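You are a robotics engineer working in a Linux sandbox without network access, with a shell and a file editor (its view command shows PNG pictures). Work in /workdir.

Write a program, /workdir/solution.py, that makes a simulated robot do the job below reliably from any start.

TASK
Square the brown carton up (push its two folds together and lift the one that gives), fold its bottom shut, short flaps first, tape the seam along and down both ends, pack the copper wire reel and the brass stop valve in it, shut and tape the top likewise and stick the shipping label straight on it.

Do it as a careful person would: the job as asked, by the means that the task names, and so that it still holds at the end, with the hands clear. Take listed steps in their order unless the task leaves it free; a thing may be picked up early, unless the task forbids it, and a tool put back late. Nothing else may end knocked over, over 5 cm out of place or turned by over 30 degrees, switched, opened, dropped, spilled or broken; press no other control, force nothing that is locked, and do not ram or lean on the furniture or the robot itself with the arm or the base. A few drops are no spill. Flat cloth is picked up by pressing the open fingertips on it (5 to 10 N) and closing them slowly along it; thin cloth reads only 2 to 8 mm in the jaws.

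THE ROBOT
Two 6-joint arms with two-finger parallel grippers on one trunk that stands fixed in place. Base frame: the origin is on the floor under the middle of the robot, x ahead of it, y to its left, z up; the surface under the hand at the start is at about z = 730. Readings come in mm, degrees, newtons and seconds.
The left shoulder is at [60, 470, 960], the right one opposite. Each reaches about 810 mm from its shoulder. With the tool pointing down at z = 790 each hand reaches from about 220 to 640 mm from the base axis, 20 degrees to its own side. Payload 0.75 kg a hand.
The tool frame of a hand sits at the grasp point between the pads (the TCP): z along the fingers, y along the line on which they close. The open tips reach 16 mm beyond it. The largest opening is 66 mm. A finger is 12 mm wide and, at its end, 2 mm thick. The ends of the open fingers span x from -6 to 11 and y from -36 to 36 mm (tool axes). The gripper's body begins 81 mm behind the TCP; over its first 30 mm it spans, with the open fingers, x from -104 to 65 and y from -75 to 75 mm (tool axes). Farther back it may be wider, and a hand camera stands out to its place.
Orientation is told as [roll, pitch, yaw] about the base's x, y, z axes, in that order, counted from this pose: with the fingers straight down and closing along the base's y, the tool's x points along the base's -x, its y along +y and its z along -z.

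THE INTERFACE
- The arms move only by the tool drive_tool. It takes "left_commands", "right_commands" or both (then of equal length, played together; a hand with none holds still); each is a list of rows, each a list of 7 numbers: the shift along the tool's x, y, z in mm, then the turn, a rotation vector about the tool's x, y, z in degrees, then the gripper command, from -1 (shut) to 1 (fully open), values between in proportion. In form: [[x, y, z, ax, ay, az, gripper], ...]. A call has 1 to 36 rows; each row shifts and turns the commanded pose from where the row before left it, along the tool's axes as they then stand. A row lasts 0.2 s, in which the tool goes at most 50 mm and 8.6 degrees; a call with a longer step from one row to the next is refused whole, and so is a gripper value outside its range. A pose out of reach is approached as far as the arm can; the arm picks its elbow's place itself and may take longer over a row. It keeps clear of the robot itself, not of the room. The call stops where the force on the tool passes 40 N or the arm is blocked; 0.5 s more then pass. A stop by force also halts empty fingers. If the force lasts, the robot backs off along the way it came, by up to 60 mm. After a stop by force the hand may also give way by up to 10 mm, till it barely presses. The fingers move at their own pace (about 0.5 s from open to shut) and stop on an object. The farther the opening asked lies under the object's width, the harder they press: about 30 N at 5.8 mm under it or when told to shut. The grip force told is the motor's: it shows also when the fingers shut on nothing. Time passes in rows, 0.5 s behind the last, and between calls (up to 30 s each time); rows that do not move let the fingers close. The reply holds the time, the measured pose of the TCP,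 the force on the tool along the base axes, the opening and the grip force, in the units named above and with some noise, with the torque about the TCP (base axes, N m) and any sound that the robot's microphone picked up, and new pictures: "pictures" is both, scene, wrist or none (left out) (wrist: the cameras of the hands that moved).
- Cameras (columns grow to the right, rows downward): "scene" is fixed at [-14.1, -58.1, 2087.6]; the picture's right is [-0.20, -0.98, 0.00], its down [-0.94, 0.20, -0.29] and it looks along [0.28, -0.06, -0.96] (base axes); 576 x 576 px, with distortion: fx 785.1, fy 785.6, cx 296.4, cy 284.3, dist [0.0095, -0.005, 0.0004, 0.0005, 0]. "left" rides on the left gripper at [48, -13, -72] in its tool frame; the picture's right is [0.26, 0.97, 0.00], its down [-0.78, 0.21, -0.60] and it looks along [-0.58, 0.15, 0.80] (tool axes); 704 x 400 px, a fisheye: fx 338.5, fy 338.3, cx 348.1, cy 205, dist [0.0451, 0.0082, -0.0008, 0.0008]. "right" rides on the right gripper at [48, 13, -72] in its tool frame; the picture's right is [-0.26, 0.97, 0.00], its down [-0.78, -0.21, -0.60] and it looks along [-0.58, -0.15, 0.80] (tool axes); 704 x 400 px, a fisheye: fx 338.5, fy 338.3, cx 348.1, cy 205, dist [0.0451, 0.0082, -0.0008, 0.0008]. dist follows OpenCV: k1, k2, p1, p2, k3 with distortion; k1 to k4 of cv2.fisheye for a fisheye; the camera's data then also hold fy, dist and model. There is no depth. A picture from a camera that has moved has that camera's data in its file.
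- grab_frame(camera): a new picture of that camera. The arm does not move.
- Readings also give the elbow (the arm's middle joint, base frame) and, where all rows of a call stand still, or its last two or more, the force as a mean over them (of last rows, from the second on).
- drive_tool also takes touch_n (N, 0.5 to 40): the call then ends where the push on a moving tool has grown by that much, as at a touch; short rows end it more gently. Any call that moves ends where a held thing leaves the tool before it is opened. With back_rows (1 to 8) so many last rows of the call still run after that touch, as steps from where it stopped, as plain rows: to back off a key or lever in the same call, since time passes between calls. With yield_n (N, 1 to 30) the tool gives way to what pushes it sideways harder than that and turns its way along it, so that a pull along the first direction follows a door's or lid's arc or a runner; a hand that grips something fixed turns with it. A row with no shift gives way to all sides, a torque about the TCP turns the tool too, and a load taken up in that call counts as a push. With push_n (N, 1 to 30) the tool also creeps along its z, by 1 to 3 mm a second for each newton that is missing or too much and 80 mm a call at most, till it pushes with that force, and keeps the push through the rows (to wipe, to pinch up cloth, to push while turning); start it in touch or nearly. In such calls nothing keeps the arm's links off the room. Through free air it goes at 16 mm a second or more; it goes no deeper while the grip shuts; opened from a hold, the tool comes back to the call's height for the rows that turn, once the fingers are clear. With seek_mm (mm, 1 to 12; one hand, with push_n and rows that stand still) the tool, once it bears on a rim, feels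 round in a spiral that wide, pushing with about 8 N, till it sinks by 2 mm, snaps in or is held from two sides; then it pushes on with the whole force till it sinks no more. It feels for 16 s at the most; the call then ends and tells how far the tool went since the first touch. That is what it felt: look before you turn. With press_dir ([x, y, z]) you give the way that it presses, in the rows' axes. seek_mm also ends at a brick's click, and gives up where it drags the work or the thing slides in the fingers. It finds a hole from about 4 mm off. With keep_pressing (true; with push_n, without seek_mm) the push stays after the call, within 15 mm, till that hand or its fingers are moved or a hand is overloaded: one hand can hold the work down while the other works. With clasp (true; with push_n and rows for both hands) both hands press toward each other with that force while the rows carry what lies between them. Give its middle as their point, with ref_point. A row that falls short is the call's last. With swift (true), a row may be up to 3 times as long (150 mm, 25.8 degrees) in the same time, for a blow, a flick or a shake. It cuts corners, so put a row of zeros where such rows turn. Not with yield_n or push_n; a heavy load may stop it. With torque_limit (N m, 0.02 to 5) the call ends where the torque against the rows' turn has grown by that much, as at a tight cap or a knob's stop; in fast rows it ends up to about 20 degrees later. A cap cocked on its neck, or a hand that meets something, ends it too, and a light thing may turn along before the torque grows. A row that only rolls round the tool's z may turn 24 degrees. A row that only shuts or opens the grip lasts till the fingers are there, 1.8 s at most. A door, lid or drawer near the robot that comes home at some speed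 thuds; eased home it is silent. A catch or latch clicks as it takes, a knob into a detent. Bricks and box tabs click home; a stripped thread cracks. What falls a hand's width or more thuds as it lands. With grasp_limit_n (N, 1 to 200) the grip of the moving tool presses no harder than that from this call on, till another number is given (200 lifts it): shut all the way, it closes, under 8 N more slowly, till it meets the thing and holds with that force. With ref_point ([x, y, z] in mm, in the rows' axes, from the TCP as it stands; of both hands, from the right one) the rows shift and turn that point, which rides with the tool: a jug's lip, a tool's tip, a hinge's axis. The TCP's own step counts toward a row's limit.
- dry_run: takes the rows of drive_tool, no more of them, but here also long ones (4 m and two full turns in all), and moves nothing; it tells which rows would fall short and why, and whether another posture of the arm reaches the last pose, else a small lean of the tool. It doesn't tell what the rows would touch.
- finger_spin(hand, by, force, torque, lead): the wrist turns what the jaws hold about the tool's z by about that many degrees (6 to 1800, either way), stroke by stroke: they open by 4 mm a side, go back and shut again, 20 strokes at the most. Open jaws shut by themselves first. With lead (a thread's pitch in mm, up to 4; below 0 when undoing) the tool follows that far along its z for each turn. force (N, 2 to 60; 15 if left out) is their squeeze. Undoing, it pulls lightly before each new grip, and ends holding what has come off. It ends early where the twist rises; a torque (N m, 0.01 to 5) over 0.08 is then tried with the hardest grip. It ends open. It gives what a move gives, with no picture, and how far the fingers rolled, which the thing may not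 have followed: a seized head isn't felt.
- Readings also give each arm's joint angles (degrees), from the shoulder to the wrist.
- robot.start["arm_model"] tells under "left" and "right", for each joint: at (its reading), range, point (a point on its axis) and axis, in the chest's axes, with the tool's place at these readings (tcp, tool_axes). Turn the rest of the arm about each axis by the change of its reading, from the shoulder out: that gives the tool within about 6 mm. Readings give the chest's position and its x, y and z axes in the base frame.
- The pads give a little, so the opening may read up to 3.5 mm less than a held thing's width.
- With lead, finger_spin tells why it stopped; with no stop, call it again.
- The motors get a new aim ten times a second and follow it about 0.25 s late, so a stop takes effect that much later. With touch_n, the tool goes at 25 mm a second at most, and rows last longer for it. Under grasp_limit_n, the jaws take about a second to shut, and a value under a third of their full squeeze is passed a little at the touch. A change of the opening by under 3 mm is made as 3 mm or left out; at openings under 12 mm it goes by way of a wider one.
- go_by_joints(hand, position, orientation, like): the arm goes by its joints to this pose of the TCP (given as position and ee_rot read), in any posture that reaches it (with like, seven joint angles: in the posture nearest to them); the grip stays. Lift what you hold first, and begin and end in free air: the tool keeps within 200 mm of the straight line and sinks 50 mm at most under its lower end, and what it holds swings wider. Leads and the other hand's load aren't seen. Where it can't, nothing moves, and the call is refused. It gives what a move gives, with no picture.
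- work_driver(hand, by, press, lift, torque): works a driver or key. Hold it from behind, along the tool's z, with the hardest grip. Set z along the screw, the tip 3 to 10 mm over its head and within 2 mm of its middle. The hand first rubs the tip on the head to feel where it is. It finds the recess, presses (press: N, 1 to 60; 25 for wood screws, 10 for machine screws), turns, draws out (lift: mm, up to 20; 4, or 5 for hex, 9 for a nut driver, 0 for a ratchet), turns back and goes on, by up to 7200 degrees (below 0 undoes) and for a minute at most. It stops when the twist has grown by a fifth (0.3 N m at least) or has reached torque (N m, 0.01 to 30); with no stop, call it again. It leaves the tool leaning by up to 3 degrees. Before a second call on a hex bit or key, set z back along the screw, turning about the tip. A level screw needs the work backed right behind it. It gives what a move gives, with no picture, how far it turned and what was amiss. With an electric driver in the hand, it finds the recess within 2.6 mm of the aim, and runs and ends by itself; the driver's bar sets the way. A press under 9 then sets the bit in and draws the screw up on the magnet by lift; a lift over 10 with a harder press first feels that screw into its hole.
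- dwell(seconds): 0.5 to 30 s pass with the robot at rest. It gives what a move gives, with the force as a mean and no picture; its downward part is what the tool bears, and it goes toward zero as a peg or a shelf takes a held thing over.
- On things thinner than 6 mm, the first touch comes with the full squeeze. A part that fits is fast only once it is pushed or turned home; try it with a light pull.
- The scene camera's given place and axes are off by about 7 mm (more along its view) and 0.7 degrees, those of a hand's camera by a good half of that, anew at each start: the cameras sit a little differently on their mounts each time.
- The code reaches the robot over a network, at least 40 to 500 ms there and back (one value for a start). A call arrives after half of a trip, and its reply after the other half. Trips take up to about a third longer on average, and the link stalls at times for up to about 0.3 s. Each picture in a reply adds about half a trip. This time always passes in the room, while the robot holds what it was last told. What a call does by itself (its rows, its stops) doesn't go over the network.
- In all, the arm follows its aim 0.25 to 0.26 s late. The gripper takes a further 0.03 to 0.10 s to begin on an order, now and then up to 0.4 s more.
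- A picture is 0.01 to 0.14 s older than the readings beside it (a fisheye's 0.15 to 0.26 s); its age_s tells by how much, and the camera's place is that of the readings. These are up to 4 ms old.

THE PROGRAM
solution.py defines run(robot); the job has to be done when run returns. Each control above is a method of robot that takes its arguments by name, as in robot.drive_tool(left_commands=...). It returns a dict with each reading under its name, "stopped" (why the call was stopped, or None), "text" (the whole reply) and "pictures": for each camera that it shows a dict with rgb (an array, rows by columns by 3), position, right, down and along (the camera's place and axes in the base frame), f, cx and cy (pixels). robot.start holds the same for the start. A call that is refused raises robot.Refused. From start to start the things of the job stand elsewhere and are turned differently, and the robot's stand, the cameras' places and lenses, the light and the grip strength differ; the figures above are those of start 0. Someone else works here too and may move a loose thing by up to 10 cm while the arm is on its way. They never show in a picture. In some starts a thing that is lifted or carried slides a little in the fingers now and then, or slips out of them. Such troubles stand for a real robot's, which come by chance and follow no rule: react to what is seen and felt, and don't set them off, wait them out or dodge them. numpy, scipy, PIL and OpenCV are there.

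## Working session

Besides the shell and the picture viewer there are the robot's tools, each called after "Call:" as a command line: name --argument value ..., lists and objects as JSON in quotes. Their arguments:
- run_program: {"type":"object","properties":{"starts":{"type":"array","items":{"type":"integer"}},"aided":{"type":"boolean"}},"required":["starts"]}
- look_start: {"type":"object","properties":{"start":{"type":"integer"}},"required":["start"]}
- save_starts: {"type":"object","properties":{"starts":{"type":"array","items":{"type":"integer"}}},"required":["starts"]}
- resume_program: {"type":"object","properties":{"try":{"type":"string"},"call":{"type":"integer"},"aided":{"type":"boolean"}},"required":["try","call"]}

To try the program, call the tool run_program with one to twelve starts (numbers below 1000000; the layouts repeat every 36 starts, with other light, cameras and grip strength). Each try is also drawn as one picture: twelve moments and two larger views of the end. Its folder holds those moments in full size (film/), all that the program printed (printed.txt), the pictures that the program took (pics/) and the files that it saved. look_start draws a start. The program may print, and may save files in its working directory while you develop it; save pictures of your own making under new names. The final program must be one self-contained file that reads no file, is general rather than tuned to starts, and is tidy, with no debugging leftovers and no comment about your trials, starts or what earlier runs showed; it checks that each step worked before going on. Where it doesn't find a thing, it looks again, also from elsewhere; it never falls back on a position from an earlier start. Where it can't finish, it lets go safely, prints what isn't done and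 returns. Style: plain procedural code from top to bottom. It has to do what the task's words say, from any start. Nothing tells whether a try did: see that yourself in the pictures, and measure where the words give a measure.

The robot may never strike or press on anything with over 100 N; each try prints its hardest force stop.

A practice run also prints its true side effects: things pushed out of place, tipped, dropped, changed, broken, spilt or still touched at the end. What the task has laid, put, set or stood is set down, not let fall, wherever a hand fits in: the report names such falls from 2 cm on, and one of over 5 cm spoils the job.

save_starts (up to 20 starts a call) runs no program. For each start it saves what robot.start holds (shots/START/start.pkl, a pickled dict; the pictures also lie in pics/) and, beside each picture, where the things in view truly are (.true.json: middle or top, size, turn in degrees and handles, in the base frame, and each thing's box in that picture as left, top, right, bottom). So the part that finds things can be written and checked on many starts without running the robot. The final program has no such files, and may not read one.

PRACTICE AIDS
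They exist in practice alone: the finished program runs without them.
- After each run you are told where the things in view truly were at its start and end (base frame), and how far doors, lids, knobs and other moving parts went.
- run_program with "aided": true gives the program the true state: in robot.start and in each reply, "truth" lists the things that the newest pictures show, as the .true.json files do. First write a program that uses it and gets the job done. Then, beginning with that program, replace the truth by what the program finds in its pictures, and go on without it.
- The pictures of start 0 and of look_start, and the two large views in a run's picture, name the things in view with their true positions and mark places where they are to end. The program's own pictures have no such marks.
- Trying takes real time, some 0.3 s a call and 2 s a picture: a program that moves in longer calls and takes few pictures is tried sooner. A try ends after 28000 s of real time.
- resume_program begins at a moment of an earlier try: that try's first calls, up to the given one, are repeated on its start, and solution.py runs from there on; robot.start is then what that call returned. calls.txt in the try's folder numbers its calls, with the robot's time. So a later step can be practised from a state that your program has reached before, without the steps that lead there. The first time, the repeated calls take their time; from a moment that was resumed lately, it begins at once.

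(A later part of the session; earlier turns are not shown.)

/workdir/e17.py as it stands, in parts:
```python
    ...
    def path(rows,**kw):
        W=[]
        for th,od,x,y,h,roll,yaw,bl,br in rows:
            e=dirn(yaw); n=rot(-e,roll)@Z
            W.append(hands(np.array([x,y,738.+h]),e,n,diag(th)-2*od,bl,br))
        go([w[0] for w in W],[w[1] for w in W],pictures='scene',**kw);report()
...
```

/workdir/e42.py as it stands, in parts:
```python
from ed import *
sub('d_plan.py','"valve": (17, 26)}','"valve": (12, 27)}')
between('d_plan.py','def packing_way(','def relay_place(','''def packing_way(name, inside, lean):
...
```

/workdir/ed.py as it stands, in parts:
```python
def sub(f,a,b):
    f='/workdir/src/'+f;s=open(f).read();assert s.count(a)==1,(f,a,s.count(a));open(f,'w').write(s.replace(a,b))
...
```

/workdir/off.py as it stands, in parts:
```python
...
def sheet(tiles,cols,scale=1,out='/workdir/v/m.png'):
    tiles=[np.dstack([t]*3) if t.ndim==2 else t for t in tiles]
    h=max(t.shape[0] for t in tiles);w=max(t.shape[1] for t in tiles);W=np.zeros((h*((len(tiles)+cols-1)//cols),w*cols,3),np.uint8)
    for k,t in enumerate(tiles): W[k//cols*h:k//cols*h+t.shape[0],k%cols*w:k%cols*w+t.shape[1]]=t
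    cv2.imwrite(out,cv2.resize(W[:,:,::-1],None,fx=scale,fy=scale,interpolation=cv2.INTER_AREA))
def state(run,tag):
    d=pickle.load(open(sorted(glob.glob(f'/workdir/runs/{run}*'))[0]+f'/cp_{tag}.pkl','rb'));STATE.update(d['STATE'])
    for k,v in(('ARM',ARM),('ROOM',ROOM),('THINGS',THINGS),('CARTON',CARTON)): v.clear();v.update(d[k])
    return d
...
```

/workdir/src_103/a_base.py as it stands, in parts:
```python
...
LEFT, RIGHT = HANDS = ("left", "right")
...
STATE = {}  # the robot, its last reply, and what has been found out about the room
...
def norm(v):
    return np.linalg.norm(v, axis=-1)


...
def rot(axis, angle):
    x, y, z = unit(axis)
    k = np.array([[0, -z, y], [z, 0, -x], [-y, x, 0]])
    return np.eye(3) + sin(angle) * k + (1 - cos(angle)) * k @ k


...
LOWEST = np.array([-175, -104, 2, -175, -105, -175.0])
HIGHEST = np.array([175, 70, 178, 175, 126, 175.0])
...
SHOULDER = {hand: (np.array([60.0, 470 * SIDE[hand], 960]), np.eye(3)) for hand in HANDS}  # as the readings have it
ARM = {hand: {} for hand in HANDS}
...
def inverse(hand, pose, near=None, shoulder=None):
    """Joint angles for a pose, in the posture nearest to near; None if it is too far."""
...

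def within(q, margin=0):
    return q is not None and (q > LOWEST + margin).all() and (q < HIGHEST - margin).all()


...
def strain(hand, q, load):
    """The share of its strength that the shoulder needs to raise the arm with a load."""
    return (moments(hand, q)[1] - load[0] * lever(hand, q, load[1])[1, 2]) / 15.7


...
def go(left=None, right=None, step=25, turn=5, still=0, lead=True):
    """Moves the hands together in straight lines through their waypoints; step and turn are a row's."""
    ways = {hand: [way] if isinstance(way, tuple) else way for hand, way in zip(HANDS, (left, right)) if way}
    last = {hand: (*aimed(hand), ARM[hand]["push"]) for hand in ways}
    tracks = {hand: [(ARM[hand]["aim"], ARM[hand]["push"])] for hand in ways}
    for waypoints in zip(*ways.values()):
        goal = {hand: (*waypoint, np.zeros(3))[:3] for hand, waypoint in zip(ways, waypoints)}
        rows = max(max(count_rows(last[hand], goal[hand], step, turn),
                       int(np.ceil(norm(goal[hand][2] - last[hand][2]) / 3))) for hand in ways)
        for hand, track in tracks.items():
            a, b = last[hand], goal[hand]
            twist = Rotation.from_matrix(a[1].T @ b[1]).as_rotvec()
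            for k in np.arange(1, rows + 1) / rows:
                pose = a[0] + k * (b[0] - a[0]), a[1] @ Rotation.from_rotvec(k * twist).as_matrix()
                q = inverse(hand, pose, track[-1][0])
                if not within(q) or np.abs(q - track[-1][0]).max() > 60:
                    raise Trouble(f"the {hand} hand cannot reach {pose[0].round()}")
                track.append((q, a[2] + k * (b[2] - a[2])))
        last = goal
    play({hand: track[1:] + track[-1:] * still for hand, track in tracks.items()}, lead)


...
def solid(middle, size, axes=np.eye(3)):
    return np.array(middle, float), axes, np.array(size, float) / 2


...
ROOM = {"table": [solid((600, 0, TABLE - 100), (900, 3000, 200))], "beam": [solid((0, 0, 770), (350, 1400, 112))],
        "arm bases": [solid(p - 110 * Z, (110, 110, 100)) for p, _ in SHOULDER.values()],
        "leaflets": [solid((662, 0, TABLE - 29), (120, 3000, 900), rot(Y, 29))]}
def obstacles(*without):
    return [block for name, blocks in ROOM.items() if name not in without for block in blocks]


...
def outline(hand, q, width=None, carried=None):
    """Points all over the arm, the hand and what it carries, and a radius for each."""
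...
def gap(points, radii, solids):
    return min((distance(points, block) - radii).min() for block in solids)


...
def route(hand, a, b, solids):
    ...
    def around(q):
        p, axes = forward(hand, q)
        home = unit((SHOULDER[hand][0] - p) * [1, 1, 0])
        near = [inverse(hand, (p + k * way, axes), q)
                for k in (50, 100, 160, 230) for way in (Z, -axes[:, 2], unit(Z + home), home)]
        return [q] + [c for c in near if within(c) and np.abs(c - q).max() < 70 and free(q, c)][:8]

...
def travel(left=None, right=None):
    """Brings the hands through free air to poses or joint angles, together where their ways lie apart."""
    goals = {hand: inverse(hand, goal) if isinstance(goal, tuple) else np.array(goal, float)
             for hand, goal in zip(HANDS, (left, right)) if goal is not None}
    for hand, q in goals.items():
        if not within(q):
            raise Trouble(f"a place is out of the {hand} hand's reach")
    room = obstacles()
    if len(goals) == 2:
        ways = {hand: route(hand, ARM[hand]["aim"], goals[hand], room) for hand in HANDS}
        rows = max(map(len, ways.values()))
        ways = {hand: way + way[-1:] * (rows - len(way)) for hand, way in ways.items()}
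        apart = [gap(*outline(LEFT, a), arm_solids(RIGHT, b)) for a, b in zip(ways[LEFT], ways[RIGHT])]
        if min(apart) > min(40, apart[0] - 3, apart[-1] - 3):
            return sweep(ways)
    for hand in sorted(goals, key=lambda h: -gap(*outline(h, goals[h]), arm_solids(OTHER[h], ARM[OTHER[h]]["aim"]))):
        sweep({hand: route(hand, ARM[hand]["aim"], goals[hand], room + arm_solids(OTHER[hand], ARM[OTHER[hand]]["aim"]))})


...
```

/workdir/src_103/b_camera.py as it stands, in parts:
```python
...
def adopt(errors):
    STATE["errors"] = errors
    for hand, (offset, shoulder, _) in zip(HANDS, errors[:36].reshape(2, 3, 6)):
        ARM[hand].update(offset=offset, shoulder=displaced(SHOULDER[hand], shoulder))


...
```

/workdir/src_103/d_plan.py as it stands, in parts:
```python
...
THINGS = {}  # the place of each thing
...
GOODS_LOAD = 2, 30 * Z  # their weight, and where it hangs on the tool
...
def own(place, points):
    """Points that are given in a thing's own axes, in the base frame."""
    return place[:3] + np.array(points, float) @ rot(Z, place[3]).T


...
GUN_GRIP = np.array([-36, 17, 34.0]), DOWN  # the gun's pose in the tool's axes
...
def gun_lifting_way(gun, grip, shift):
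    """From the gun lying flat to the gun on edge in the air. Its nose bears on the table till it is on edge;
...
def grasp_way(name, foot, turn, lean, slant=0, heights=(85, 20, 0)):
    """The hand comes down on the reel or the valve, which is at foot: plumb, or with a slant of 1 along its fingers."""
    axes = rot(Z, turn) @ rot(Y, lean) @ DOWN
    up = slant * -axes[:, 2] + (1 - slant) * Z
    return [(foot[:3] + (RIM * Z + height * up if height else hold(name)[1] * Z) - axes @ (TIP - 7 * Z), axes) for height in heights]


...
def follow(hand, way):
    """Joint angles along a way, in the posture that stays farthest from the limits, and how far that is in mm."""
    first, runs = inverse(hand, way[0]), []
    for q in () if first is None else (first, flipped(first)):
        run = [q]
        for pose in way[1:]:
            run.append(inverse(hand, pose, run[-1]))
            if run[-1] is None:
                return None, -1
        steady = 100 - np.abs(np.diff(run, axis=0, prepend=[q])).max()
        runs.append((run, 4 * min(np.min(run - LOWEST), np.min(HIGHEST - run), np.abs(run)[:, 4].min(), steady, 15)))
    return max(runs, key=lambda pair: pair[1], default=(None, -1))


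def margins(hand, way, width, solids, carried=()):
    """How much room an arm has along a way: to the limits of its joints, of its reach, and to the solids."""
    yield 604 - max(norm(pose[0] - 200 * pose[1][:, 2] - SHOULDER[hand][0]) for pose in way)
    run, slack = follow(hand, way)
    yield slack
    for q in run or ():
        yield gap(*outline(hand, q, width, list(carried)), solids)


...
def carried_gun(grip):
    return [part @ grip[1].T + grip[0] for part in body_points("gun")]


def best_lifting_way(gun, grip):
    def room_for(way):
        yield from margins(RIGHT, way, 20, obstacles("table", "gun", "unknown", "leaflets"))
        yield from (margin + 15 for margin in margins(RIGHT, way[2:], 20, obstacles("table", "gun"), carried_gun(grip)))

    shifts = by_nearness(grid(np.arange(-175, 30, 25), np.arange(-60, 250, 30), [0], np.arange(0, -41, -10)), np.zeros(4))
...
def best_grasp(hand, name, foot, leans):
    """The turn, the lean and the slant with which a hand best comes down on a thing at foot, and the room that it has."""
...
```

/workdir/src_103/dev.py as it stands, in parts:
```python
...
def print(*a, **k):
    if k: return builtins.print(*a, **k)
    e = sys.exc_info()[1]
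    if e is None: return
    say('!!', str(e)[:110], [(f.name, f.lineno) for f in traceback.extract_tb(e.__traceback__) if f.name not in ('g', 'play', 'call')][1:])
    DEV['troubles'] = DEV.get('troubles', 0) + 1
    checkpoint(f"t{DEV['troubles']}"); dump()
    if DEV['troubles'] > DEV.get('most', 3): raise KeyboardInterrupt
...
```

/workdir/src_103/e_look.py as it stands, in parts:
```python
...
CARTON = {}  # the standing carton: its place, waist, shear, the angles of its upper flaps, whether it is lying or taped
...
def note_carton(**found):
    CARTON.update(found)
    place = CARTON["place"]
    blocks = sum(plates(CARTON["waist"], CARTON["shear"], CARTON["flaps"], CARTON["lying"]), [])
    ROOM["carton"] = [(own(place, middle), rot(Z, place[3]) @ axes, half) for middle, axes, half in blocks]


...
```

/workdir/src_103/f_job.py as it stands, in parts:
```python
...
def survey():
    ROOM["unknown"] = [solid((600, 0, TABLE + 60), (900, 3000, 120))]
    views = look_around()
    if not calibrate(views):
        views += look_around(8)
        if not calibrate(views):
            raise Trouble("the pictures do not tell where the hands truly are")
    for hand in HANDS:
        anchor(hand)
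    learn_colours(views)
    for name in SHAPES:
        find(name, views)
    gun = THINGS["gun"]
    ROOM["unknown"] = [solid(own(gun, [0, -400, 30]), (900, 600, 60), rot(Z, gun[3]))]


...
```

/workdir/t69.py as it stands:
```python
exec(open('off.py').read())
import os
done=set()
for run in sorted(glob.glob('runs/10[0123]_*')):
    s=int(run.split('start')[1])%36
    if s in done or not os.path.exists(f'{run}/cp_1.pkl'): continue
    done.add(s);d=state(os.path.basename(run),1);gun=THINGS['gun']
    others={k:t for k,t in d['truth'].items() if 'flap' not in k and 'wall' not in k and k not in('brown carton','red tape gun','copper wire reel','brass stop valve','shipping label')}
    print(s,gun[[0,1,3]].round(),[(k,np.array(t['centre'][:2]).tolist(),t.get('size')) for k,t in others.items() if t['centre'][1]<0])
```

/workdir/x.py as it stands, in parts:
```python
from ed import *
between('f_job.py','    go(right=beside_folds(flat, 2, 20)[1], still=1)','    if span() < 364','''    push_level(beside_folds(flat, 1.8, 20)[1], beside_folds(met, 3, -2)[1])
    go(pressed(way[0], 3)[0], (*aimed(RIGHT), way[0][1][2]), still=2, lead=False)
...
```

```bash
cd /workdir && export OMP_NUM_THREADS=1 OPENBLAS_NUM_THREADS=1 && cat > t70.py <<'E'
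exec(open('off.py').read())
T=[]
for s in (1,12,20,26,28,22,19,29,27):
    f=glob.glob(f'shots/{s}/pics/*scene.png')[0]
    im=cv2.imread(f)[:,:,::-1][130:430,150:576].copy();cv2.putText(im,str(s),(5,20),0,0.7,(255,0,0),2);T.append(im)
sheet(T,3,1.2)
E
python3 t70.py
```

```text
(no output)
```

View /workdir/v/m.png

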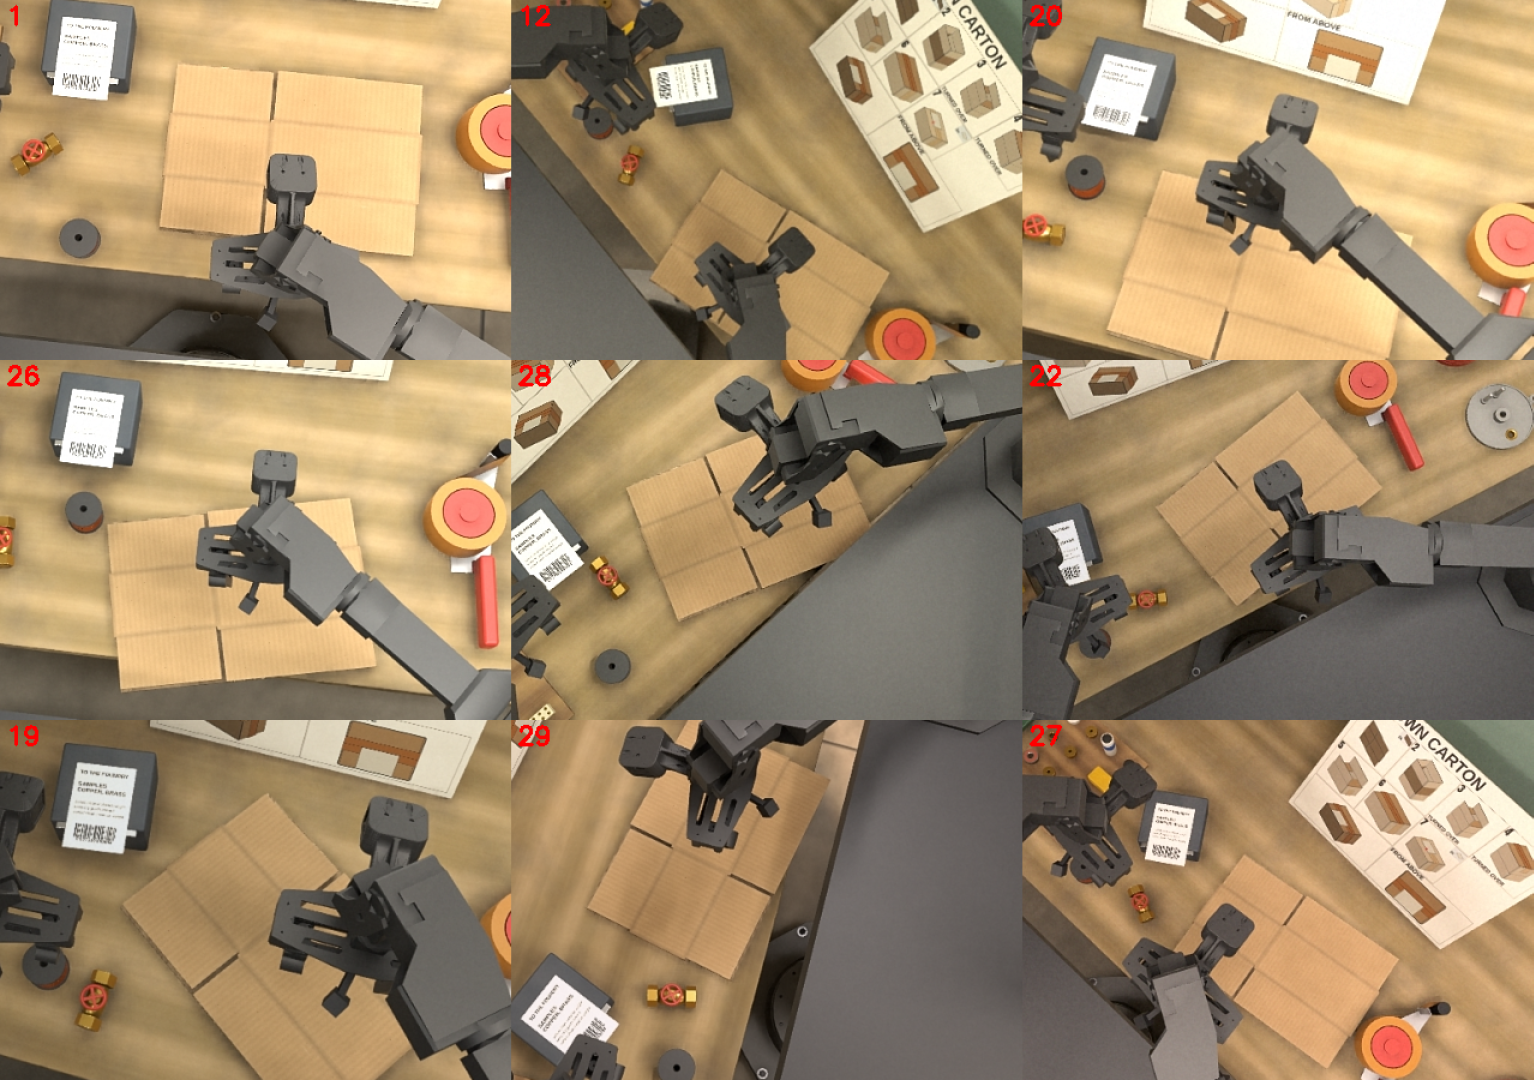

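```bash
cd /workdir && export OMP_NUM_THREADS=1 OPENBLAS_NUM_THREADS=1 && sed -i "s/if t\['centre'\]\[1\]<0\]/if 'centre' in t]/" t69.py && python3 t69.py | cut -c1-240
```

```text
12 [ 433. -321.   -4.] [('label feeder', [501.0, 272.0], [120.0, 118.0, 75.0]), ('terminal block', [357.0, 433.0], [36.0, 18.0, 16.0]), ('terminal cover', [481.0, 436.0], [50.0, 32.0, 22.0]), ('speed knob', [543.0, 420.0], [24.0, 24.0, 16.0
13 [ 545. -434.   12.] [('terminal block', [407.0, 383.0], [36.0, 18.0, 16.0]), ('label feeder', [570.0, 245.0], [120.0, 118.0, 75.0]), ('shaft cap', [469.0, 425.0], [22.0, 22.0, 13.0]), ('terminal cover', [531.0, 386.0], [50.0, 32.0, 22.0]
15 [ 506. -482.   -6.] [('terminal block', [357.0, 333.0], [36.0, 18.0, 16.0]), ('terminal cover', [481.0, 336.0], [50.0, 32.0, 22.0]), ('shaft cap', [419.0, 375.0], [22.0, 22.0, 13.0]), ('label feeder', [580.0, 154.0], [120.0, 118.0, 75.0]
17 [ 497. -460.    5.] [('terminal block', [407.0, 333.0], [36.0, 18.0, 16.0]), ('shaft cap', [469.0, 375.0], [22.0, 22.0, 13.0]), ('terminal cover', [531.0, 336.0], [50.0, 32.0, 22.0]), ('label feeder', [591.0, 155.0], [120.0, 118.0, 75.0]
9 [ 499. -413.   13.] [('terminal block', [407.0, 383.0], [36.0, 18.0, 16.0]), ('label feeder', [605.0, 189.0], [120.0, 118.0, 75.0]), ('terminal cover', [531.0, 386.0], [50.0, 32.0, 22.0]), ('shaft cap', [469.0, 425.0], [22.0, 22.0, 13.0])
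10 [ 501. -456.    3.] [('label feeder', [531.0, 193.0], [120.0, 118.0, 75.0]), ('terminal block', [357.0, 333.0], [36.0, 18.0, 16.0]), ('terminal cover', [481.0, 336.0], [50.0, 32.0, 22.0]), ('speed knob', [543.0, 320.0], [24.0, 24.0, 16.0
11 [ 454. -453.    6.] [('label feeder', [541.0, 155.0], [120.0, 118.0, 75.0]), ('terminal block', [357.0, 333.0], [36.0, 18.0, 16.0]), ('terminal cover', [481.0, 336.0], [50.0, 32.0, 22.0]), ('shaft cap', [419.0, 375.0], [22.0, 22.0, 13.0]
16 [ 450. -502.   12.] [('label feeder', [533.0, 99.0], [120.0, 118.0, 75.0]), ('terminal block', [357.0, 283.0], [36.0, 18.0, 16.0]), ('shaft cap', [419.0, 325.0], [22.0, 22.0, 13.0]), ('speed knob', [543.0, 270.0], [24.0, 24.0, 16.0]), ('
18 [ 547. -488.   -9.] [('terminal block', [357.0, 333.0], [36.0, 18.0, 16.0]), ('label feeder', [539.0, 159.0], [120.0, 118.0, 75.0]), ('terminal cover', [481.0, 336.0], [50.0, 32.0, 22.0]), ('shaft cap', [419.0, 375.0], [22.0, 22.0, 13.0]
19 [ 500. -444.    0.] [('terminal block', [357.0, 333.0], [36.0, 18.0, 16.0]), ('label feeder', [576.0, 122.0], [120.0, 118.0, 75.0]), ('terminal cover', [481.0, 336.0], [50.0, 32.0, 22.0]), ('shaft cap', [419.0, 375.0], [22.0, 22.0, 13.0]
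2 [ 418. -470.   11.] [('label feeder', [531.0, 213.0], [120.0, 118.0, 75.0]), ('terminal cover', [481.0, 336.0], [50.0, 32.0, 22.0]), ('terminal block', [357.0, 333.0], [36.0, 18.0, 16.0]), ('shaft cap', [419.0, 375.0], [22.0, 22.0, 13.0])
7 [ 496. -480.   12.] [('terminal block', [357.0, 333.0], [36.0, 18.0, 16.0]), ('label feeder', [558.0, 181.0], [120.0, 118.0, 75.0]), ('terminal cover', [481.0, 336.0], [50.0, 32.0, 22.0]), ('speed knob', [543.0, 320.0], [24.0, 24.0, 16.0]
8 [ 515. -478.   -5.] [('terminal block', [407.0, 283.0], [36.0, 18.0, 16.0]), ('label feeder', [570.0, 118.0], [120.0, 118.0, 75.0]), ('shaft cap', [469.0, 325.0], [22.0, 22.0, 13.0]), ('terminal cover', [531.0, 286.0], [50.0, 32.0, 22.0])
20 [ 457. -372.  -11.] [('terminal block', [357.0, 383.0], [36.0, 18.0, 16.0]), ('terminal cover', [481.0, 386.0], [50.0, 32.0, 22.0]), ('shaft cap', [419.0, 425.0], [22.0, 22.0, 13.0]), ('label feeder', [592.0, 201.0], [120.0, 118.0, 75.0]
21 [ 438. -529.  -14.] [('label feeder', [506.0, 76.0], [120.0, 118.0, 75.0]), ('terminal block', [357.0, 233.0], [36.0, 18.0, 16.0]), ('terminal cover', [481.0, 236.0], [50.0, 32.0, 22.0]), ('shaft cap', [419.0, 275.0], [22.0, 22.0, 13.0])
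22 [ 486. -412.   -5.] [('label feeder', [508.0, 254.0], [120.0, 118.0, 75.0]), ('terminal block', [357.0, 383.0], [36.0, 18.0, 16.0]), ('terminal cover', [481.0, 386.0], [50.0, 32.0, 22.0]), ('shaft cap', [419.0, 425.0], [22.0, 22.0, 13.0]
23 [ 417. -504.    5.] [('terminal block', [357.0, 233.0], [36.0, 18.0, 16.0]), ('label feeder', [500.0, 37.0], [120.0, 118.0, 75.0]), ('terminal cover', [481.0, 236.0], [50.0, 32.0, 22.0]), ('shaft cap', [419.0, 275.0], [22.0, 22.0, 13.0])
24 [ 480. -555.    7.] [('label feeder', [511.0, 85.0], [120.0, 118.0, 75.0]), ('terminal block', [307.0, 233.0], [36.0, 18.0, 16.0]), ('terminal cover', [431.0, 236.0], [50.0, 32.0, 22.0]), ('capacitor', [493.0, 275.0], [25.0, 24.0, 52.0])
25 [ 421. -584.   10.] [('terminal block', [357.0, 233.0], [36.0, 18.0, 16.0]), ('terminal cover', [481.0, 236.0], [50.0, 32.0, 22.0]), ('shaft cap', [419.0, 275.0], [22.0, 22.0, 13.0]), ('speed knob', [543.0, 220.0], [24.0, 24.0, 16.0]), (
26 [ 501. -377.    5.] [('terminal block', [407.0, 383.0], [36.0, 18.0, 16.0]), ('shaft cap', [469.0, 425.0], [22.0, 22.0, 13.0]), ('thumb nut', [593.0, 480.0], [25.0, 25.0, 14.0]), ('terminal cover', [531.0, 386.0], [50.0, 32.0, 22.0]), ('
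27 [ 429. -437.   17.] [('label feeder', [503.0, 154.0], [120.0, 118.0, 75.0]), ('terminal block', [357.0, 333.0], [36.0, 18.0, 16.0]), ('terminal cover', [481.0, 336.0], [50.0, 32.0, 22.0]), ('shaft cap', [419.0, 375.0], [22.0, 22.0, 13.0]
28 [ 431. -378.   13.] [('terminal cover', [431.0, 386.0], [50.0, 32.0, 22.0]), ('terminal block', [307.0, 383.0], [36.0, 18.0, 16.0]), ('shaft cap', [369.0, 425.0], [22.0, 22.0, 13.0]), ('speed knob', [493.0, 370.0], [24.0, 24.0, 16.0]), (
29 [ 444. -418.   22.] [('terminal block', [357.0, 333.0], [36.0, 18.0, 16.0]), ('terminal cover', [481.0, 336.0], [50.0, 32.0, 22.0]), ('shaft cap', [419.0, 375.0], [22.0, 22.0, 13.0]), ('label feeder', [498.0, 192.0], [120.0, 118.0, 75.0]
30 [ 454. -455.    6.] [('terminal block', [357.0, 333.0], [36.0, 18.0, 16.0]), ('label feeder', [541.0, 155.0], [120.0, 118.0, 75.0]), ('terminal cover', [481.0, 336.0], [50.0, 32.0, 22.0]), ('shaft cap', [419.0, 375.0], [22.0, 22.0, 13.0]
31 [ 453. -483.  -15.] [('terminal block', [357.0, 333.0], [36.0, 18.0, 16.0]), ('label feeder', [569.0, 191.0], [120.0, 118.0, 75.0]), ('terminal cover', [481.0, 336.0], [50.0, 32.0, 22.0]), ('speed knob', [543.0, 320.0], [24.0, 24.0, 16.0
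32 [ 510. -510.   -2.] [('label feeder', [527.0, 153.0], [120.0, 118.0, 75.0]), ('terminal block', [407.0, 283.0], [36.0, 18.0, 16.0]), ('shaft cap', [469.0, 325.0], [22.0, 22.0, 13.0]), ('terminal cover', [531.0, 286.0], [50.0, 32.0, 22.0]
33 [ 427. -445.   18.] [('terminal cover', [481.0, 336.0], [50.0, 32.0, 22.0]), ('terminal block', [357.0, 333.0], [36.0, 18.0, 16.0]), ('shaft cap', [419.0, 375.0], [22.0, 22.0, 13.0]), ('speed knob', [543.0, 320.0], [24.0, 24.0, 16.0]), (
34 [ 426. -488.   -4.] [('label feeder', [469.0, 132.0], [120.0, 118.0, 75.0]), ('terminal block', [357.0, 283.0], [36.0, 18.0, 16.0]), ('terminal cover', [481.0, 286.0], [50.0, 32.0, 22.0]), ('shaft cap', [419.0, 325.0], [22.0, 22.0, 13.0]
35 [ 458. -478.   20.] [('label feeder', [528.0, 104.0], [120.0, 118.0, 75.0]), ('terminal block', [357.0, 333.0], [36.0, 18.0, 16.0]), ('terminal cover', [481.0, 336.0], [50.0, 32.0, 22.0]), ('shaft cap', [419.0, 375.0], [22.0, 22.0, 13.0]
1 [ 492. -356.    5.] [('terminal block', [407.0, 433.0], [36.0, 18.0, 16.0]), ('label feeder', [591.0, 255.0], [120.0, 118.0, 75.0]), ('terminal cover', [531.0, 436.0], [50.0, 32.0, 22.0]), ('shaft cap', [469.0, 475.0], [22.0, 22.0, 13.0])
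3 [ 448. -551.   -7.] [('terminal block', [357.0, 283.0], [36.0, 18.0, 16.0]), ('terminal cover', [481.0, 286.0], [50.0, 32.0, 22.0]), ('shaft cap', [419.0, 325.0], [22.0, 22.0, 13.0]), ('label feeder', [587.0, 102.0], [120.0, 118.0, 75.0])
```

```bash
cd /workdir && export OMP_NUM_THREADS=1 OPENBLAS_NUM_THREADS=1 && python3 - <<'E' | cut -c1-200
exec(open('off.py').read())
import os
done=set()
for run in sorted(glob.glob('runs/10[0123]_*')):
    s=int(run.split('start')[1])%36
    if s in done or not os.path.exists(f'{run}/cp_1.pkl'): continue
    done.add(s);d=state(os.path.basename(run),1);gun=THINGS['gun']
    o=[(k,(np.array(t['centre'])-gun[:3]),t.get('size')) for k,t in d['truth'].items() if 'centre' in t and t['centre'][1]<gun[1]-60 and k!='red tape gun']
    o.sort(key=lambda a:-(a[1][1]+max(a[2][:2])/2))
    print(s,gun[[0,1,3]].round(),[(k[:9],np.round(c[:2]).astype(int).tolist(),[int(v) for v in z]) for k,c,z in o[:3]])
E
```

```text
12 [ 433. -321.   -4.] [('backing p', [-88, -260], [154, 131, 38])]
13 [ 545. -434.   12.] [('backing p', [-150, -197], [154, 131, 38])]
15 [ 506. -482.   -6.] []
17 [ 497. -460.    5.] [('backing p', [-102, -221], [154, 131, 38])]
9 [ 499. -413.   13.] [('backing p', [-104, -218], [154, 131, 38])]
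10 [ 501. -456.    3.] []
11 [ 454. -453.    6.] []
16 [ 450. -502.   12.] []
18 [ 547. -488.   -9.] []
19 [ 500. -444.    0.] []
2 [ 418. -470.   11.] []
7 [ 496. -480.   12.] []
8 [ 515. -478.   -5.] []
20 [ 457. -372.  -11.] []
21 [ 438. -529.  -14.] []
22 [ 486. -412.   -5.] []
23 [ 417. -504.    5.] []
24 [ 480. -555.    7.] []
25 [ 421. -584.   10.] []
26 [ 501. -377.    5.] [('backing p', [-106, -254], [154, 131, 38])]
27 [ 429. -437.   17.] []
28 [ 431. -378.   13.] []
29 [ 444. -418.   22.] []
30 [ 454. -455.    6.] [('backing p', [-109, -226], [154, 131, 38])]
31 [ 453. -483.  -15.] []
32 [ 510. -510.   -2.] []
33 [ 427. -445.   18.] []
34 [ 426. -488.   -4.] []
35 [ 458. -478.   20.] []
1 [ 492. -356.    5.] [('backing p', [-97, -225], [154, 131, 38])]
3 [ 448. -551.   -7.] []
```

```bash
cd /workdir && export OMP_NUM_THREADS=1 OPENBLAS_NUM_THREADS=1 && python3 - <<'E' | cut -c1-200
exec(open('off.py').read())
d=state('103_start37',8);adopt(STATE['errors']);gun=THINGS['gun']
for shift in ([-100,120,0,0],[-100,30,0,-20]):
    way=gun_lifting_way(gun,GUN_GRIP,np.array(shift,float));run,slack=follow(RIGHT,way);print(shift,slack)
    for q,pose in zip(run,way):
        P,r=outline(RIGHT,q,20,carried_gun(GUN_GRIP));L=(P-gun[:3])@rot(Z,gun[3]);L[:,2]-=r
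        o=[]
        for z in (30,45,60,75,90):
            m=L[:,2]<z
            o.append(int((L[m,1]-r[m]).min()) if m.any() else None)
        print(q.round(),'least y below z',o,'most y',int(L[:,1].max()))
E
```

```text
[-100, 120, 0, 0] 60
[ 14.  31. 106.  -0.  42.   9.] least y below z [-64, -64, -64, -64, -64] most y 59
[ 12.  30. 103.   7.  51.   3.] least y below z [-52, -54, -55, -55, -55] most y 70
[ 25.  23. 115.  23.  47.   4.] least y below z [60, 55, 50, 50, 50] most y 182
[ 12.  25. 111.  42.  63. -14.] least y below z [45, 34, 34, 34, 34] most y 166
[  3.  31. 108.  56.  78. -21.] least y below z [24, 24, 24, 24, 24] most y 140
[ -4.  37. 108.  69.  89. -23.] least y below z [20, 20, 20, 20, -86] most y 106
[ -7.  42. 111.  79.  95. -25.] least y below z [22, 22, -93, -93, -93] most y 78
[ -7.  38. 112.  79.  96. -23.] least y below z [22, 22, 22, 20, -93] most y 78
[ -7.  22. 112.  82.  98.  -7.] least y below z [None, None, None, None, None] most y 78
[-100, 30, 0, -20] 60
[ 14.  31. 106.  -0.  42.   9.] least y below z [-64, -64, -64, -64, -64] most y 59
[ 12.  30. 103.   7.  51.   4.] least y below z [-62, -63, -65, -65, -65] most y 66
[ 20.  20. 120.  26.  41.  15.] least y below z [-33, -38, -44, -44, -44] most y 138
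[  5.  19. 121.  50.  54. -10.] least y below z [-48, -60, -60, -60, -60] most y 116
[ -6.  24. 122.  66.  68. -24.] least y below z [-69, -69, -69, -69, -69] most y 88
[-13.  31. 123.  79.  82. -30.] least y below z [-69, -69, -69, -69, -157] most y 64
[-16.  37. 126.  89.  90. -35.] least y below z [-72, -75, -157, -161, -164] most y 51
[-16.  33. 127.  89.  90. -32.] least y below z [-68, -72, -75, -75, -161] most y 51
[-16.  13. 128.  89.  91. -13.] least y below z [None, None, None, None, None] most y 51
```

```bash
cd /workdir && export OMP_NUM_THREADS=1 OPENBLAS_NUM_THREADS=1 && PYTHONPATH=. python3 - <<'E'
from ed import *
sub('a_base.py','''def within(q, margin=0):
    return q is not None and (q > LOWEST + margin).all() and (q < HIGHEST - margin).all()
''','''def slack(hand, q):
    """How far joint angles are from their limits, which hold for the readings."""
    read = q - ARM[hand]["offset"]
    return min(np.min(read - LOWEST), np.min(HIGHEST - read))


def within(hand, q, margin=0):
    return q is not None and slack(hand, q) > margin
''')
sub('a_base.py','if not within(q) or np.abs(q - track','if not within(hand, q) or np.abs(q - track')
sub('a_base.py','if within(c) and np.abs','if within(hand, c, 4) and np.abs')
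sub('a_base.py','''        if not within(q):
            raise''','''        if not within(hand, q):
            raise''')
sub('d_plan.py','4 * min(np.min(run - LOWEST), np.min(HIGHEST - run), np.abs(run)','4 * min(slack(hand, run), np.abs(run)')
sub('d_plan.py','''    run, slack = follow(hand, way)
    yield slack
''','''    run, play_left = follow(hand, way)
    yield play_left
''')
sub('d_plan.py','''    run, slack = follow(hand, way)
    if slack <= 0:''','''    run, play_left = follow(hand, way)
    if play_left <= 0:''')
sub('d_plan.py','''        yield from (margin + 15 for margin in margins(RIGHT, way[2:], 20, obstacles("table", "gun"), carried_gun(grip)))
''','''        yield from margins(RIGHT, way[2:], 20, ROOM["carton"], carried_gun(grip))
        yield from (margin + 15 for margin in margins(RIGHT, way[2:], 20, obstacles("table", "gun"), carried_gun(grip)))
''')
sub('f_job.py','solid(own(gun, [0, -400, 30]), (900, 600, 60), rot(Z, gun[3]))','solid(own(gun, [0, -400, 22]), (900, 600, 44), rot(Z, gun[3]))')
E
grep -n "within(\|LOWEST\|HIGHEST" src/*.py | cut -c1-150
cat > t67.py <<'E'
exec(open('off.py').read())
import os
for r in ('102_start12','101_start13','101_start17','100_start9','102_start20','102_start22','102_start26','102_start28','103_start37','103_start19','102_start29','102_start25','101_start18'):
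    for tag in (3,8):
        if not os.path.exists(f'runs/{r}/cp_{tag}.pkl'): continue
        d=state(r,tag);adopt(STATE['errors'])
        note_carton(shear=0,flaps=np.full(4,90.))
        gun=THINGS['gun'];ROOM['unknown']=[solid(own(gun, [0, -400, 22]), (900, 600, 44), rot(Z, gun[3]))]
        t0=time.time()
        try: way=best_lifting_way(gun,GUN_GRIP)
        except Trouble as e: print(r,tag,e);continue
        m=STATE['margin'];t0=time.time()-t0
        run_,sl=follow(RIGHT,way)
        P=[t for k,t in d['truth'].items() if k.startswith('backing')]
        if P: ROOM['plate']=[solid(P[0]['centre'],P[0]['size'],rot(Z,P[0]['yaw']))]
        g=[min(gap(*outline(RIGHT,q,20,carried_gun(GUN_GRIP)),ROOM[n]) for q in run_[2:]) if n in ROOM else 999 for n in ('carton','leaflets','unknown','plate')]
        print(r,tag,'gun',gun[[0,1,3]].round(),'m %.0f sl %.0f'%(m,sl),'gap carton %.0f leaf %.0f unk %.0f plate %.0f'%tuple(g),'shift',(way[2][0]-gun_lifting_way(gun,GUN_GRIP,np.zeros(4))[2][0]).round(),'%.1fs'%t0)
E
python3 t67.py
```

```text
src/a_base.py:80:LOWEST = np.array([-175, -104, 2, -175, -105, -175.0])
src/a_base.py:81:HIGHEST = np.array([175, 70, 178, 175, 126, 175.0])
src/a_base.py:131:    return min(np.min(read - LOWEST), np.min(HIGHEST - read))
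src/a_base.py:134:def within(hand, q, margin=0):
src/a_base.py:283:                if not within(hand, q) or np.abs(q - track[-1][0]).max() > 60:
src/a_base.py:391:        return [q] + [c for c in near if within(hand, c, 4) and np.abs(c - q).max() < 70 and free(q, c)][:8]
src/a_base.py:423:        if not within(hand, q):
102_start12 3 gun [ 433. -321.   -3.] m 25 sl 60 gap carton 102 leaf 20 unk 12 plate 45 shift [ 0. 30.  0.] 0.4s
102_start12 8 gun [ 435. -319.   -3.] m 25 sl 60 gap carton 34 leaf 18 unk 12 plate 47 shift [ 0. 30.  0.] 0.6s
101_start13 3 gun [ 545. -433.   12.] m 25 sl 44 gap carton 163 leaf 21 unk 12 plate 33 shift [-124.   30.    0.] 2.7s
101_start13 8 gun [ 545. -431.   11.] m 25 sl 47 gap carton 130 leaf 22 unk 12 plate 33 shift [-124.   30.    0.] 2.9s
101_start17 3 gun [ 496. -460.    5.] m 25 sl 25 gap carton 178 leaf 20 unk 12 plate 33 shift [-75.  30.   0.] 1.4s
101_start17 8 gun [ 496. -457.    5.] m 25 sl 28 gap carton 154 leaf 21 unk 12 plate 33 shift [-75.  30.   0.] 1.4s
102_start20 3 gun [ 457. -372.  -11.] m 25 sl 60 gap carton 97 leaf 30 unk 12 plate 999 shift [-25.  30.   0.] 0.6s
102_start20 8 gun [ 456. -370.  -11.] m 25 sl 60 gap carton 66 leaf 31 unk 12 plate 48 shift [-25.  30.   0.] 0.5s
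102_start22 3 gun [ 486. -412.   -5.] m 25 sl 60 gap carton 139 leaf 19 unk 12 plate 33 shift [-50.  30.   0.] 1.1s
102_start22 8 gun [ 486. -409.   -6.] m 25 sl 60 gap carton 106 leaf 20 unk 12 plate 33 shift [-50.  30.   0.] 0.8s
102_start26 3 gun [ 501. -377.    5.] m 25 sl 60 gap carton 92 leaf 17 unk 12 plate 41 shift [-75.  30.   0.] 1.5s
102_start26 8 gun [ 502. -376.    5.] m 25 sl 60 gap carton 69 leaf 15 unk 12 plate 41 shift [-75.  30.   0.] 1.5s
102_start28 3 gun [ 431. -378.   13.] m 25 sl 41 gap carton 92 leaf 24 unk 12 plate 79 shift [-25.  30.   0.] 0.7s
102_start28 8 gun [ 432. -377.   13.] m 25 sl 40 gap carton 60 leaf 23 unk 12 plate 80 shift [-25.  30.   0.] 0.6s
103_start37 3 gun [ 492. -356.    5.] m 25 sl 60 gap carton 75 leaf 24 unk 12 plate 33 shift [-75.  30.   0.] 1.2s
103_start37 8 gun [ 493. -356.    5.] m 25 sl 60 gap carton 53 leaf 23 unk 12 plate 33 shift [-75.  30.   0.] 1.4s
103_start19 3 gun [ 499. -444.    0.] m 25 sl 52 gap carton 170 leaf 24 unk 12 plate 35 shift [-75.  30.   0.] 1.1s
103_start19 8 gun [ 499. -448.    3.] m 25 sl 43 gap carton 145 leaf 21 unk 12 plate 38 shift [-75.  30.   0.] 1.3s
102_start29 3 gun [ 444. -418.   22.] m 25 sl 45 gap carton 101 leaf 13 unk 12 plate 78 shift [-30.  59.   0.] 0.7s
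102_start29 8 gun [ 445. -416.   22.] m 25 sl 45 gap carton 75 leaf 12 unk 12 plate 81 shift [-30.  59.   0.] 0.8s
102_start25 3 gun [ 421. -584.   10.] m 25 sl 35 gap carton 259 leaf 23 unk 12 plate 999 shift [ 8. 89.  0.] 0.8s
102_start25 8 gun [ 422. -582.   10.] m 25 sl 36 gap carton 231 leaf 22 unk 12 plate 39 shift [ 8. 89.  0.] 0.7s
101_start18 3 gun [ 547. -488.   -9.] m 25 sl 60 gap carton 184 leaf 14 unk 12 plate 33 shift [-100.   60.    0.] 2.7s
101_start18 8 gun [ 548. -487.   -9.] m 25 sl 60 gap carton 155 leaf 13 unk 12 plate 33 shift [-100.   60.    0.] 2.5s
```

```bash
cd /workdir && export OMP_NUM_THREADS=1 OPENBLAS_NUM_THREADS=1 && cut -c1-170 runs/103_start34/say.txt | grep -v "span" | head -24; python3 - <<'E' | cut -c1-200
exec(open('off.py').read())
for tag in (1,6):
    d=state('103_start34',tag);adopt(STATE['errors'])
    print(tag,{k:v[[0,1,3]].round().tolist() for k,v in THINGS.items()},CARTON.get('place'))
    for hand in HANDS:
        print(hand,[(lean,round(best_grasp(hand,'valve',THINGS['valve'],[lean])[1])) for lean in (0,-10,-20,-30,-40,-45,-50,-55,-60,10,20,30,45)])
im=cv2.imread(glob.glob('shots/34/pics/*scene.png')[0]);cv2.imwrite('v/m.png',cv2.resize(im,None,fx=1.4,fy=1.4))
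E
```

```text
== 0 call 2 t1.8
   spot flat carton [ 393. -158.  -58.] err [-0.5, 3.9, 0.7] sc 0.69
   spot reel [306.  90.   0.] err [-1.2, 2.8, 10.0] sc 0.75
   spot valve [535.  12.   1.] err [-0.7, 3.2, 7.0] sc 0.75
   spot gun [ 426. -488.   -4.] err [2.4, 3.1, 0.6] sc 0.82
   spot label [ 443.  142. -106.] err [-1.3, 2.8, 0.5] sc 0.85
== 1 call 33 t74.5
   work_place #33 [ 400. -125.    5.] m25
   standing_place #33 [ 380. -185.   25.] m18
   spot flat carton [ 393. -158.  -58.] err [-0.1, 4.2, 0.6] sc 0.58
   squaring_place #38 [ 390. -160.  -95.] m7
   spot flat carton [ 393. -158.  -58.] err [-0.1, 4.2, 0.6] sc 0.62
   slide #47 w 65.9 0.0
   spot flat carton [ 351. -172.  -60.] err [0.4, 4.2, 0.3] sc 0.59
   spot flat carton [ 351. -171.  -60.] err [0.0, 4.5, 0.1] sc 0.55
   slide #60 w 0.0 0.0
   spot flat carton [ 384. -170.  -92.] err [0.5, 4.0, 0.5] sc 0.61
   spot flat carton [ 384. -170.  -93.] err [0.5, 4.4, 0.4] sc 0.58
   slide #73 w 0.0 0.0
   spot flat carton [ 388. -164.  -95.] err [-0.4, 3.9, 0.4] sc 0.50
   spot flat carton [ 390. -166.  -95.] err [2.0, 2.2, 0.4] sc 0.55
   feel_table #92 [-0.7, -0.3]
   seen True [380.0, -185.0] yaw 26.0 sh 10 fl [0. 0. 0. 0.] sc 0.45 err [1.0, 2.0, 1.0] true sh 10 [0. 0. 0. 0.] z126
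== 2 call 115 t327.4
1 {'flat carton': [393.0, -158.0, -58.0], 'reel': [306.0, 90.0, 0.0], 'valve': [535.0, 12.0, 1.0], 'gun': [426.0, -488.0, -4.0], 'label': [443.0, 142.0, -106.0]} None
left [(0, 0), (-10, 0), (-20, 0), (-30, 0), (-40, 0), (-45, 0), (-50, 0), (-55, 0), (-60, 0), (10, 0), (20, 0), (30, 0), (45, 0)]
right [(0, 0), (-10, 0), (-20, 0), (-30, 0), (-40, 0), (-45, 0), (-50, 6), (-55, 12), (-60, 9), (10, 0), (20, 0), (30, 0), (45, 7)]
6 {'flat carton': [390.0, -166.0, -95.0], 'reel': [306.0, 90.0, 0.0], 'valve': [535.0, 12.0, 1.0], 'gun': [427.0, -490.0, -3.0], 'label': [443.0, 142.0, -106.0]} [ 402.8 -139.6  730.     5.6]
left [(0, 0), (-10, 0), (-20, 0), (-30, 0), (-40, 0), (-45, 0), (-50, 0), (-55, 0), (-60, 0), (10, 0), (20, 0), (30, 0), (45, 0)]
right [(0, 0), (-10, 0), (-20, 0), (-30, 0), (-40, 0), (-45, 0), (-50, 0), (-55, 0), (-60, 0), (10, 0), (20, 0), (30, 0), (45, 0)]
```

View /workdir/v/m.png

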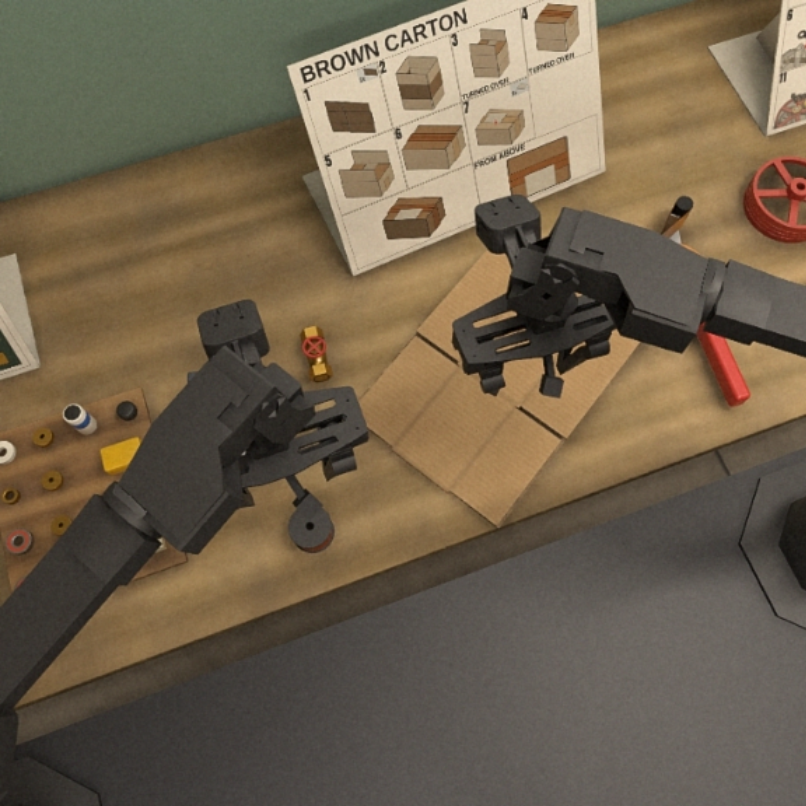

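```bash
cd /workdir && export OMP_NUM_THREADS=1 OPENBLAS_NUM_THREADS=1 && cat > t71.py <<'E'
exec(open('off.py').read())
d=state('103_start34',int(sys.argv[1]));adopt(STATE['errors']);name='valve';foot=THINGS[name]
solids=obstacles('table',name)
for hand in HANDS:
    rows=[]
    for lean in (0,-10,-20,-30,-38,-45,-55,10,20,30,38,45,55):
        for slant in (0,1):
            for turn in range(0,360,12):
                way=grasp_way(name,foot,turn,lean,slant);q=inverse(hand,way[-1])
                if q is None: continue
                run,sl=follow(hand,way)
                if sl<=0: continue
                g={n:min(gap(*outline(hand,q_,66,[]),b) for q_ in run) for n,b in ROOM.items() if n not in('table',name)}
                n=min(g,key=g.get)
                rows.append((strain(hand,q,GOODS_LOAD),g[n],n,sl,lean,slant,turn,604-max(norm(p[0]-200*p[1][:,2]-SHOULDER[hand][0]) for p in way)))
    print(hand)
    for r in sorted([r for r in rows if r[1]>5])[:7]: print('  strain %.3f gap %.0f %s slack %.0f lean %d slant %d turn %d reach %.0f'%r)
E
python3 t71.py 1; python3 t71.py 6
```

```text
left
  strain 1.024 gap 11 label slack 21 lean 20 slant 0 turn 144 reach 10
  strain 1.024 gap 11 label slack 21 lean 20 slant 1 turn 144 reach 17
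  strain 1.027 gap 18 label slack 17 lean 20 slant 0 turn 120 reach 8
  strain 1.027 gap 18 label slack 17 lean 20 slant 1 turn 120 reach 14
  strain 1.030 gap 7 label slack 14 lean 20 slant 0 turn 156 reach 6
  strain 1.030 gap 7 label slack 14 lean 20 slant 1 turn 156 reach 12
  strain 1.036 gap 18 label slack 5 lean 20 slant 0 turn 108 reach 1
right
  strain 0.962 gap 18 flat carton slack 17 lean -55 slant 0 turn 48 reach 92
  strain 0.962 gap 18 flat carton slack 24 lean -55 slant 1 turn 48 reach 92
  strain 0.965 gap 17 label slack 43 lean -55 slant 0 turn 36 reach 89
  strain 0.965 gap 17 label slack 45 lean -55 slant 1 turn 36 reach 89
  strain 0.967 gap 14 flat carton slack 16 lean 45 slant 0 turn 228 reach 74
  strain 0.967 gap 14 flat carton slack 30 lean 45 slant 1 turn 228 reach 74
  strain 0.969 gap 18 flat carton slack 55 lean -55 slant 0 turn 60 reach 85
left
  strain 1.027 gap 10 carton slack 17 lean 20 slant 1 turn 120 reach 14
  strain 1.036 gap 6 carton slack 6 lean 20 slant 0 turn 108 reach 1
  strain 1.036 gap 18 label slack 6 lean 20 slant 1 turn 108 reach 8
  strain 1.053 gap 7 carton slack 12 lean -20 slant 1 turn 300 reach 11
right
```

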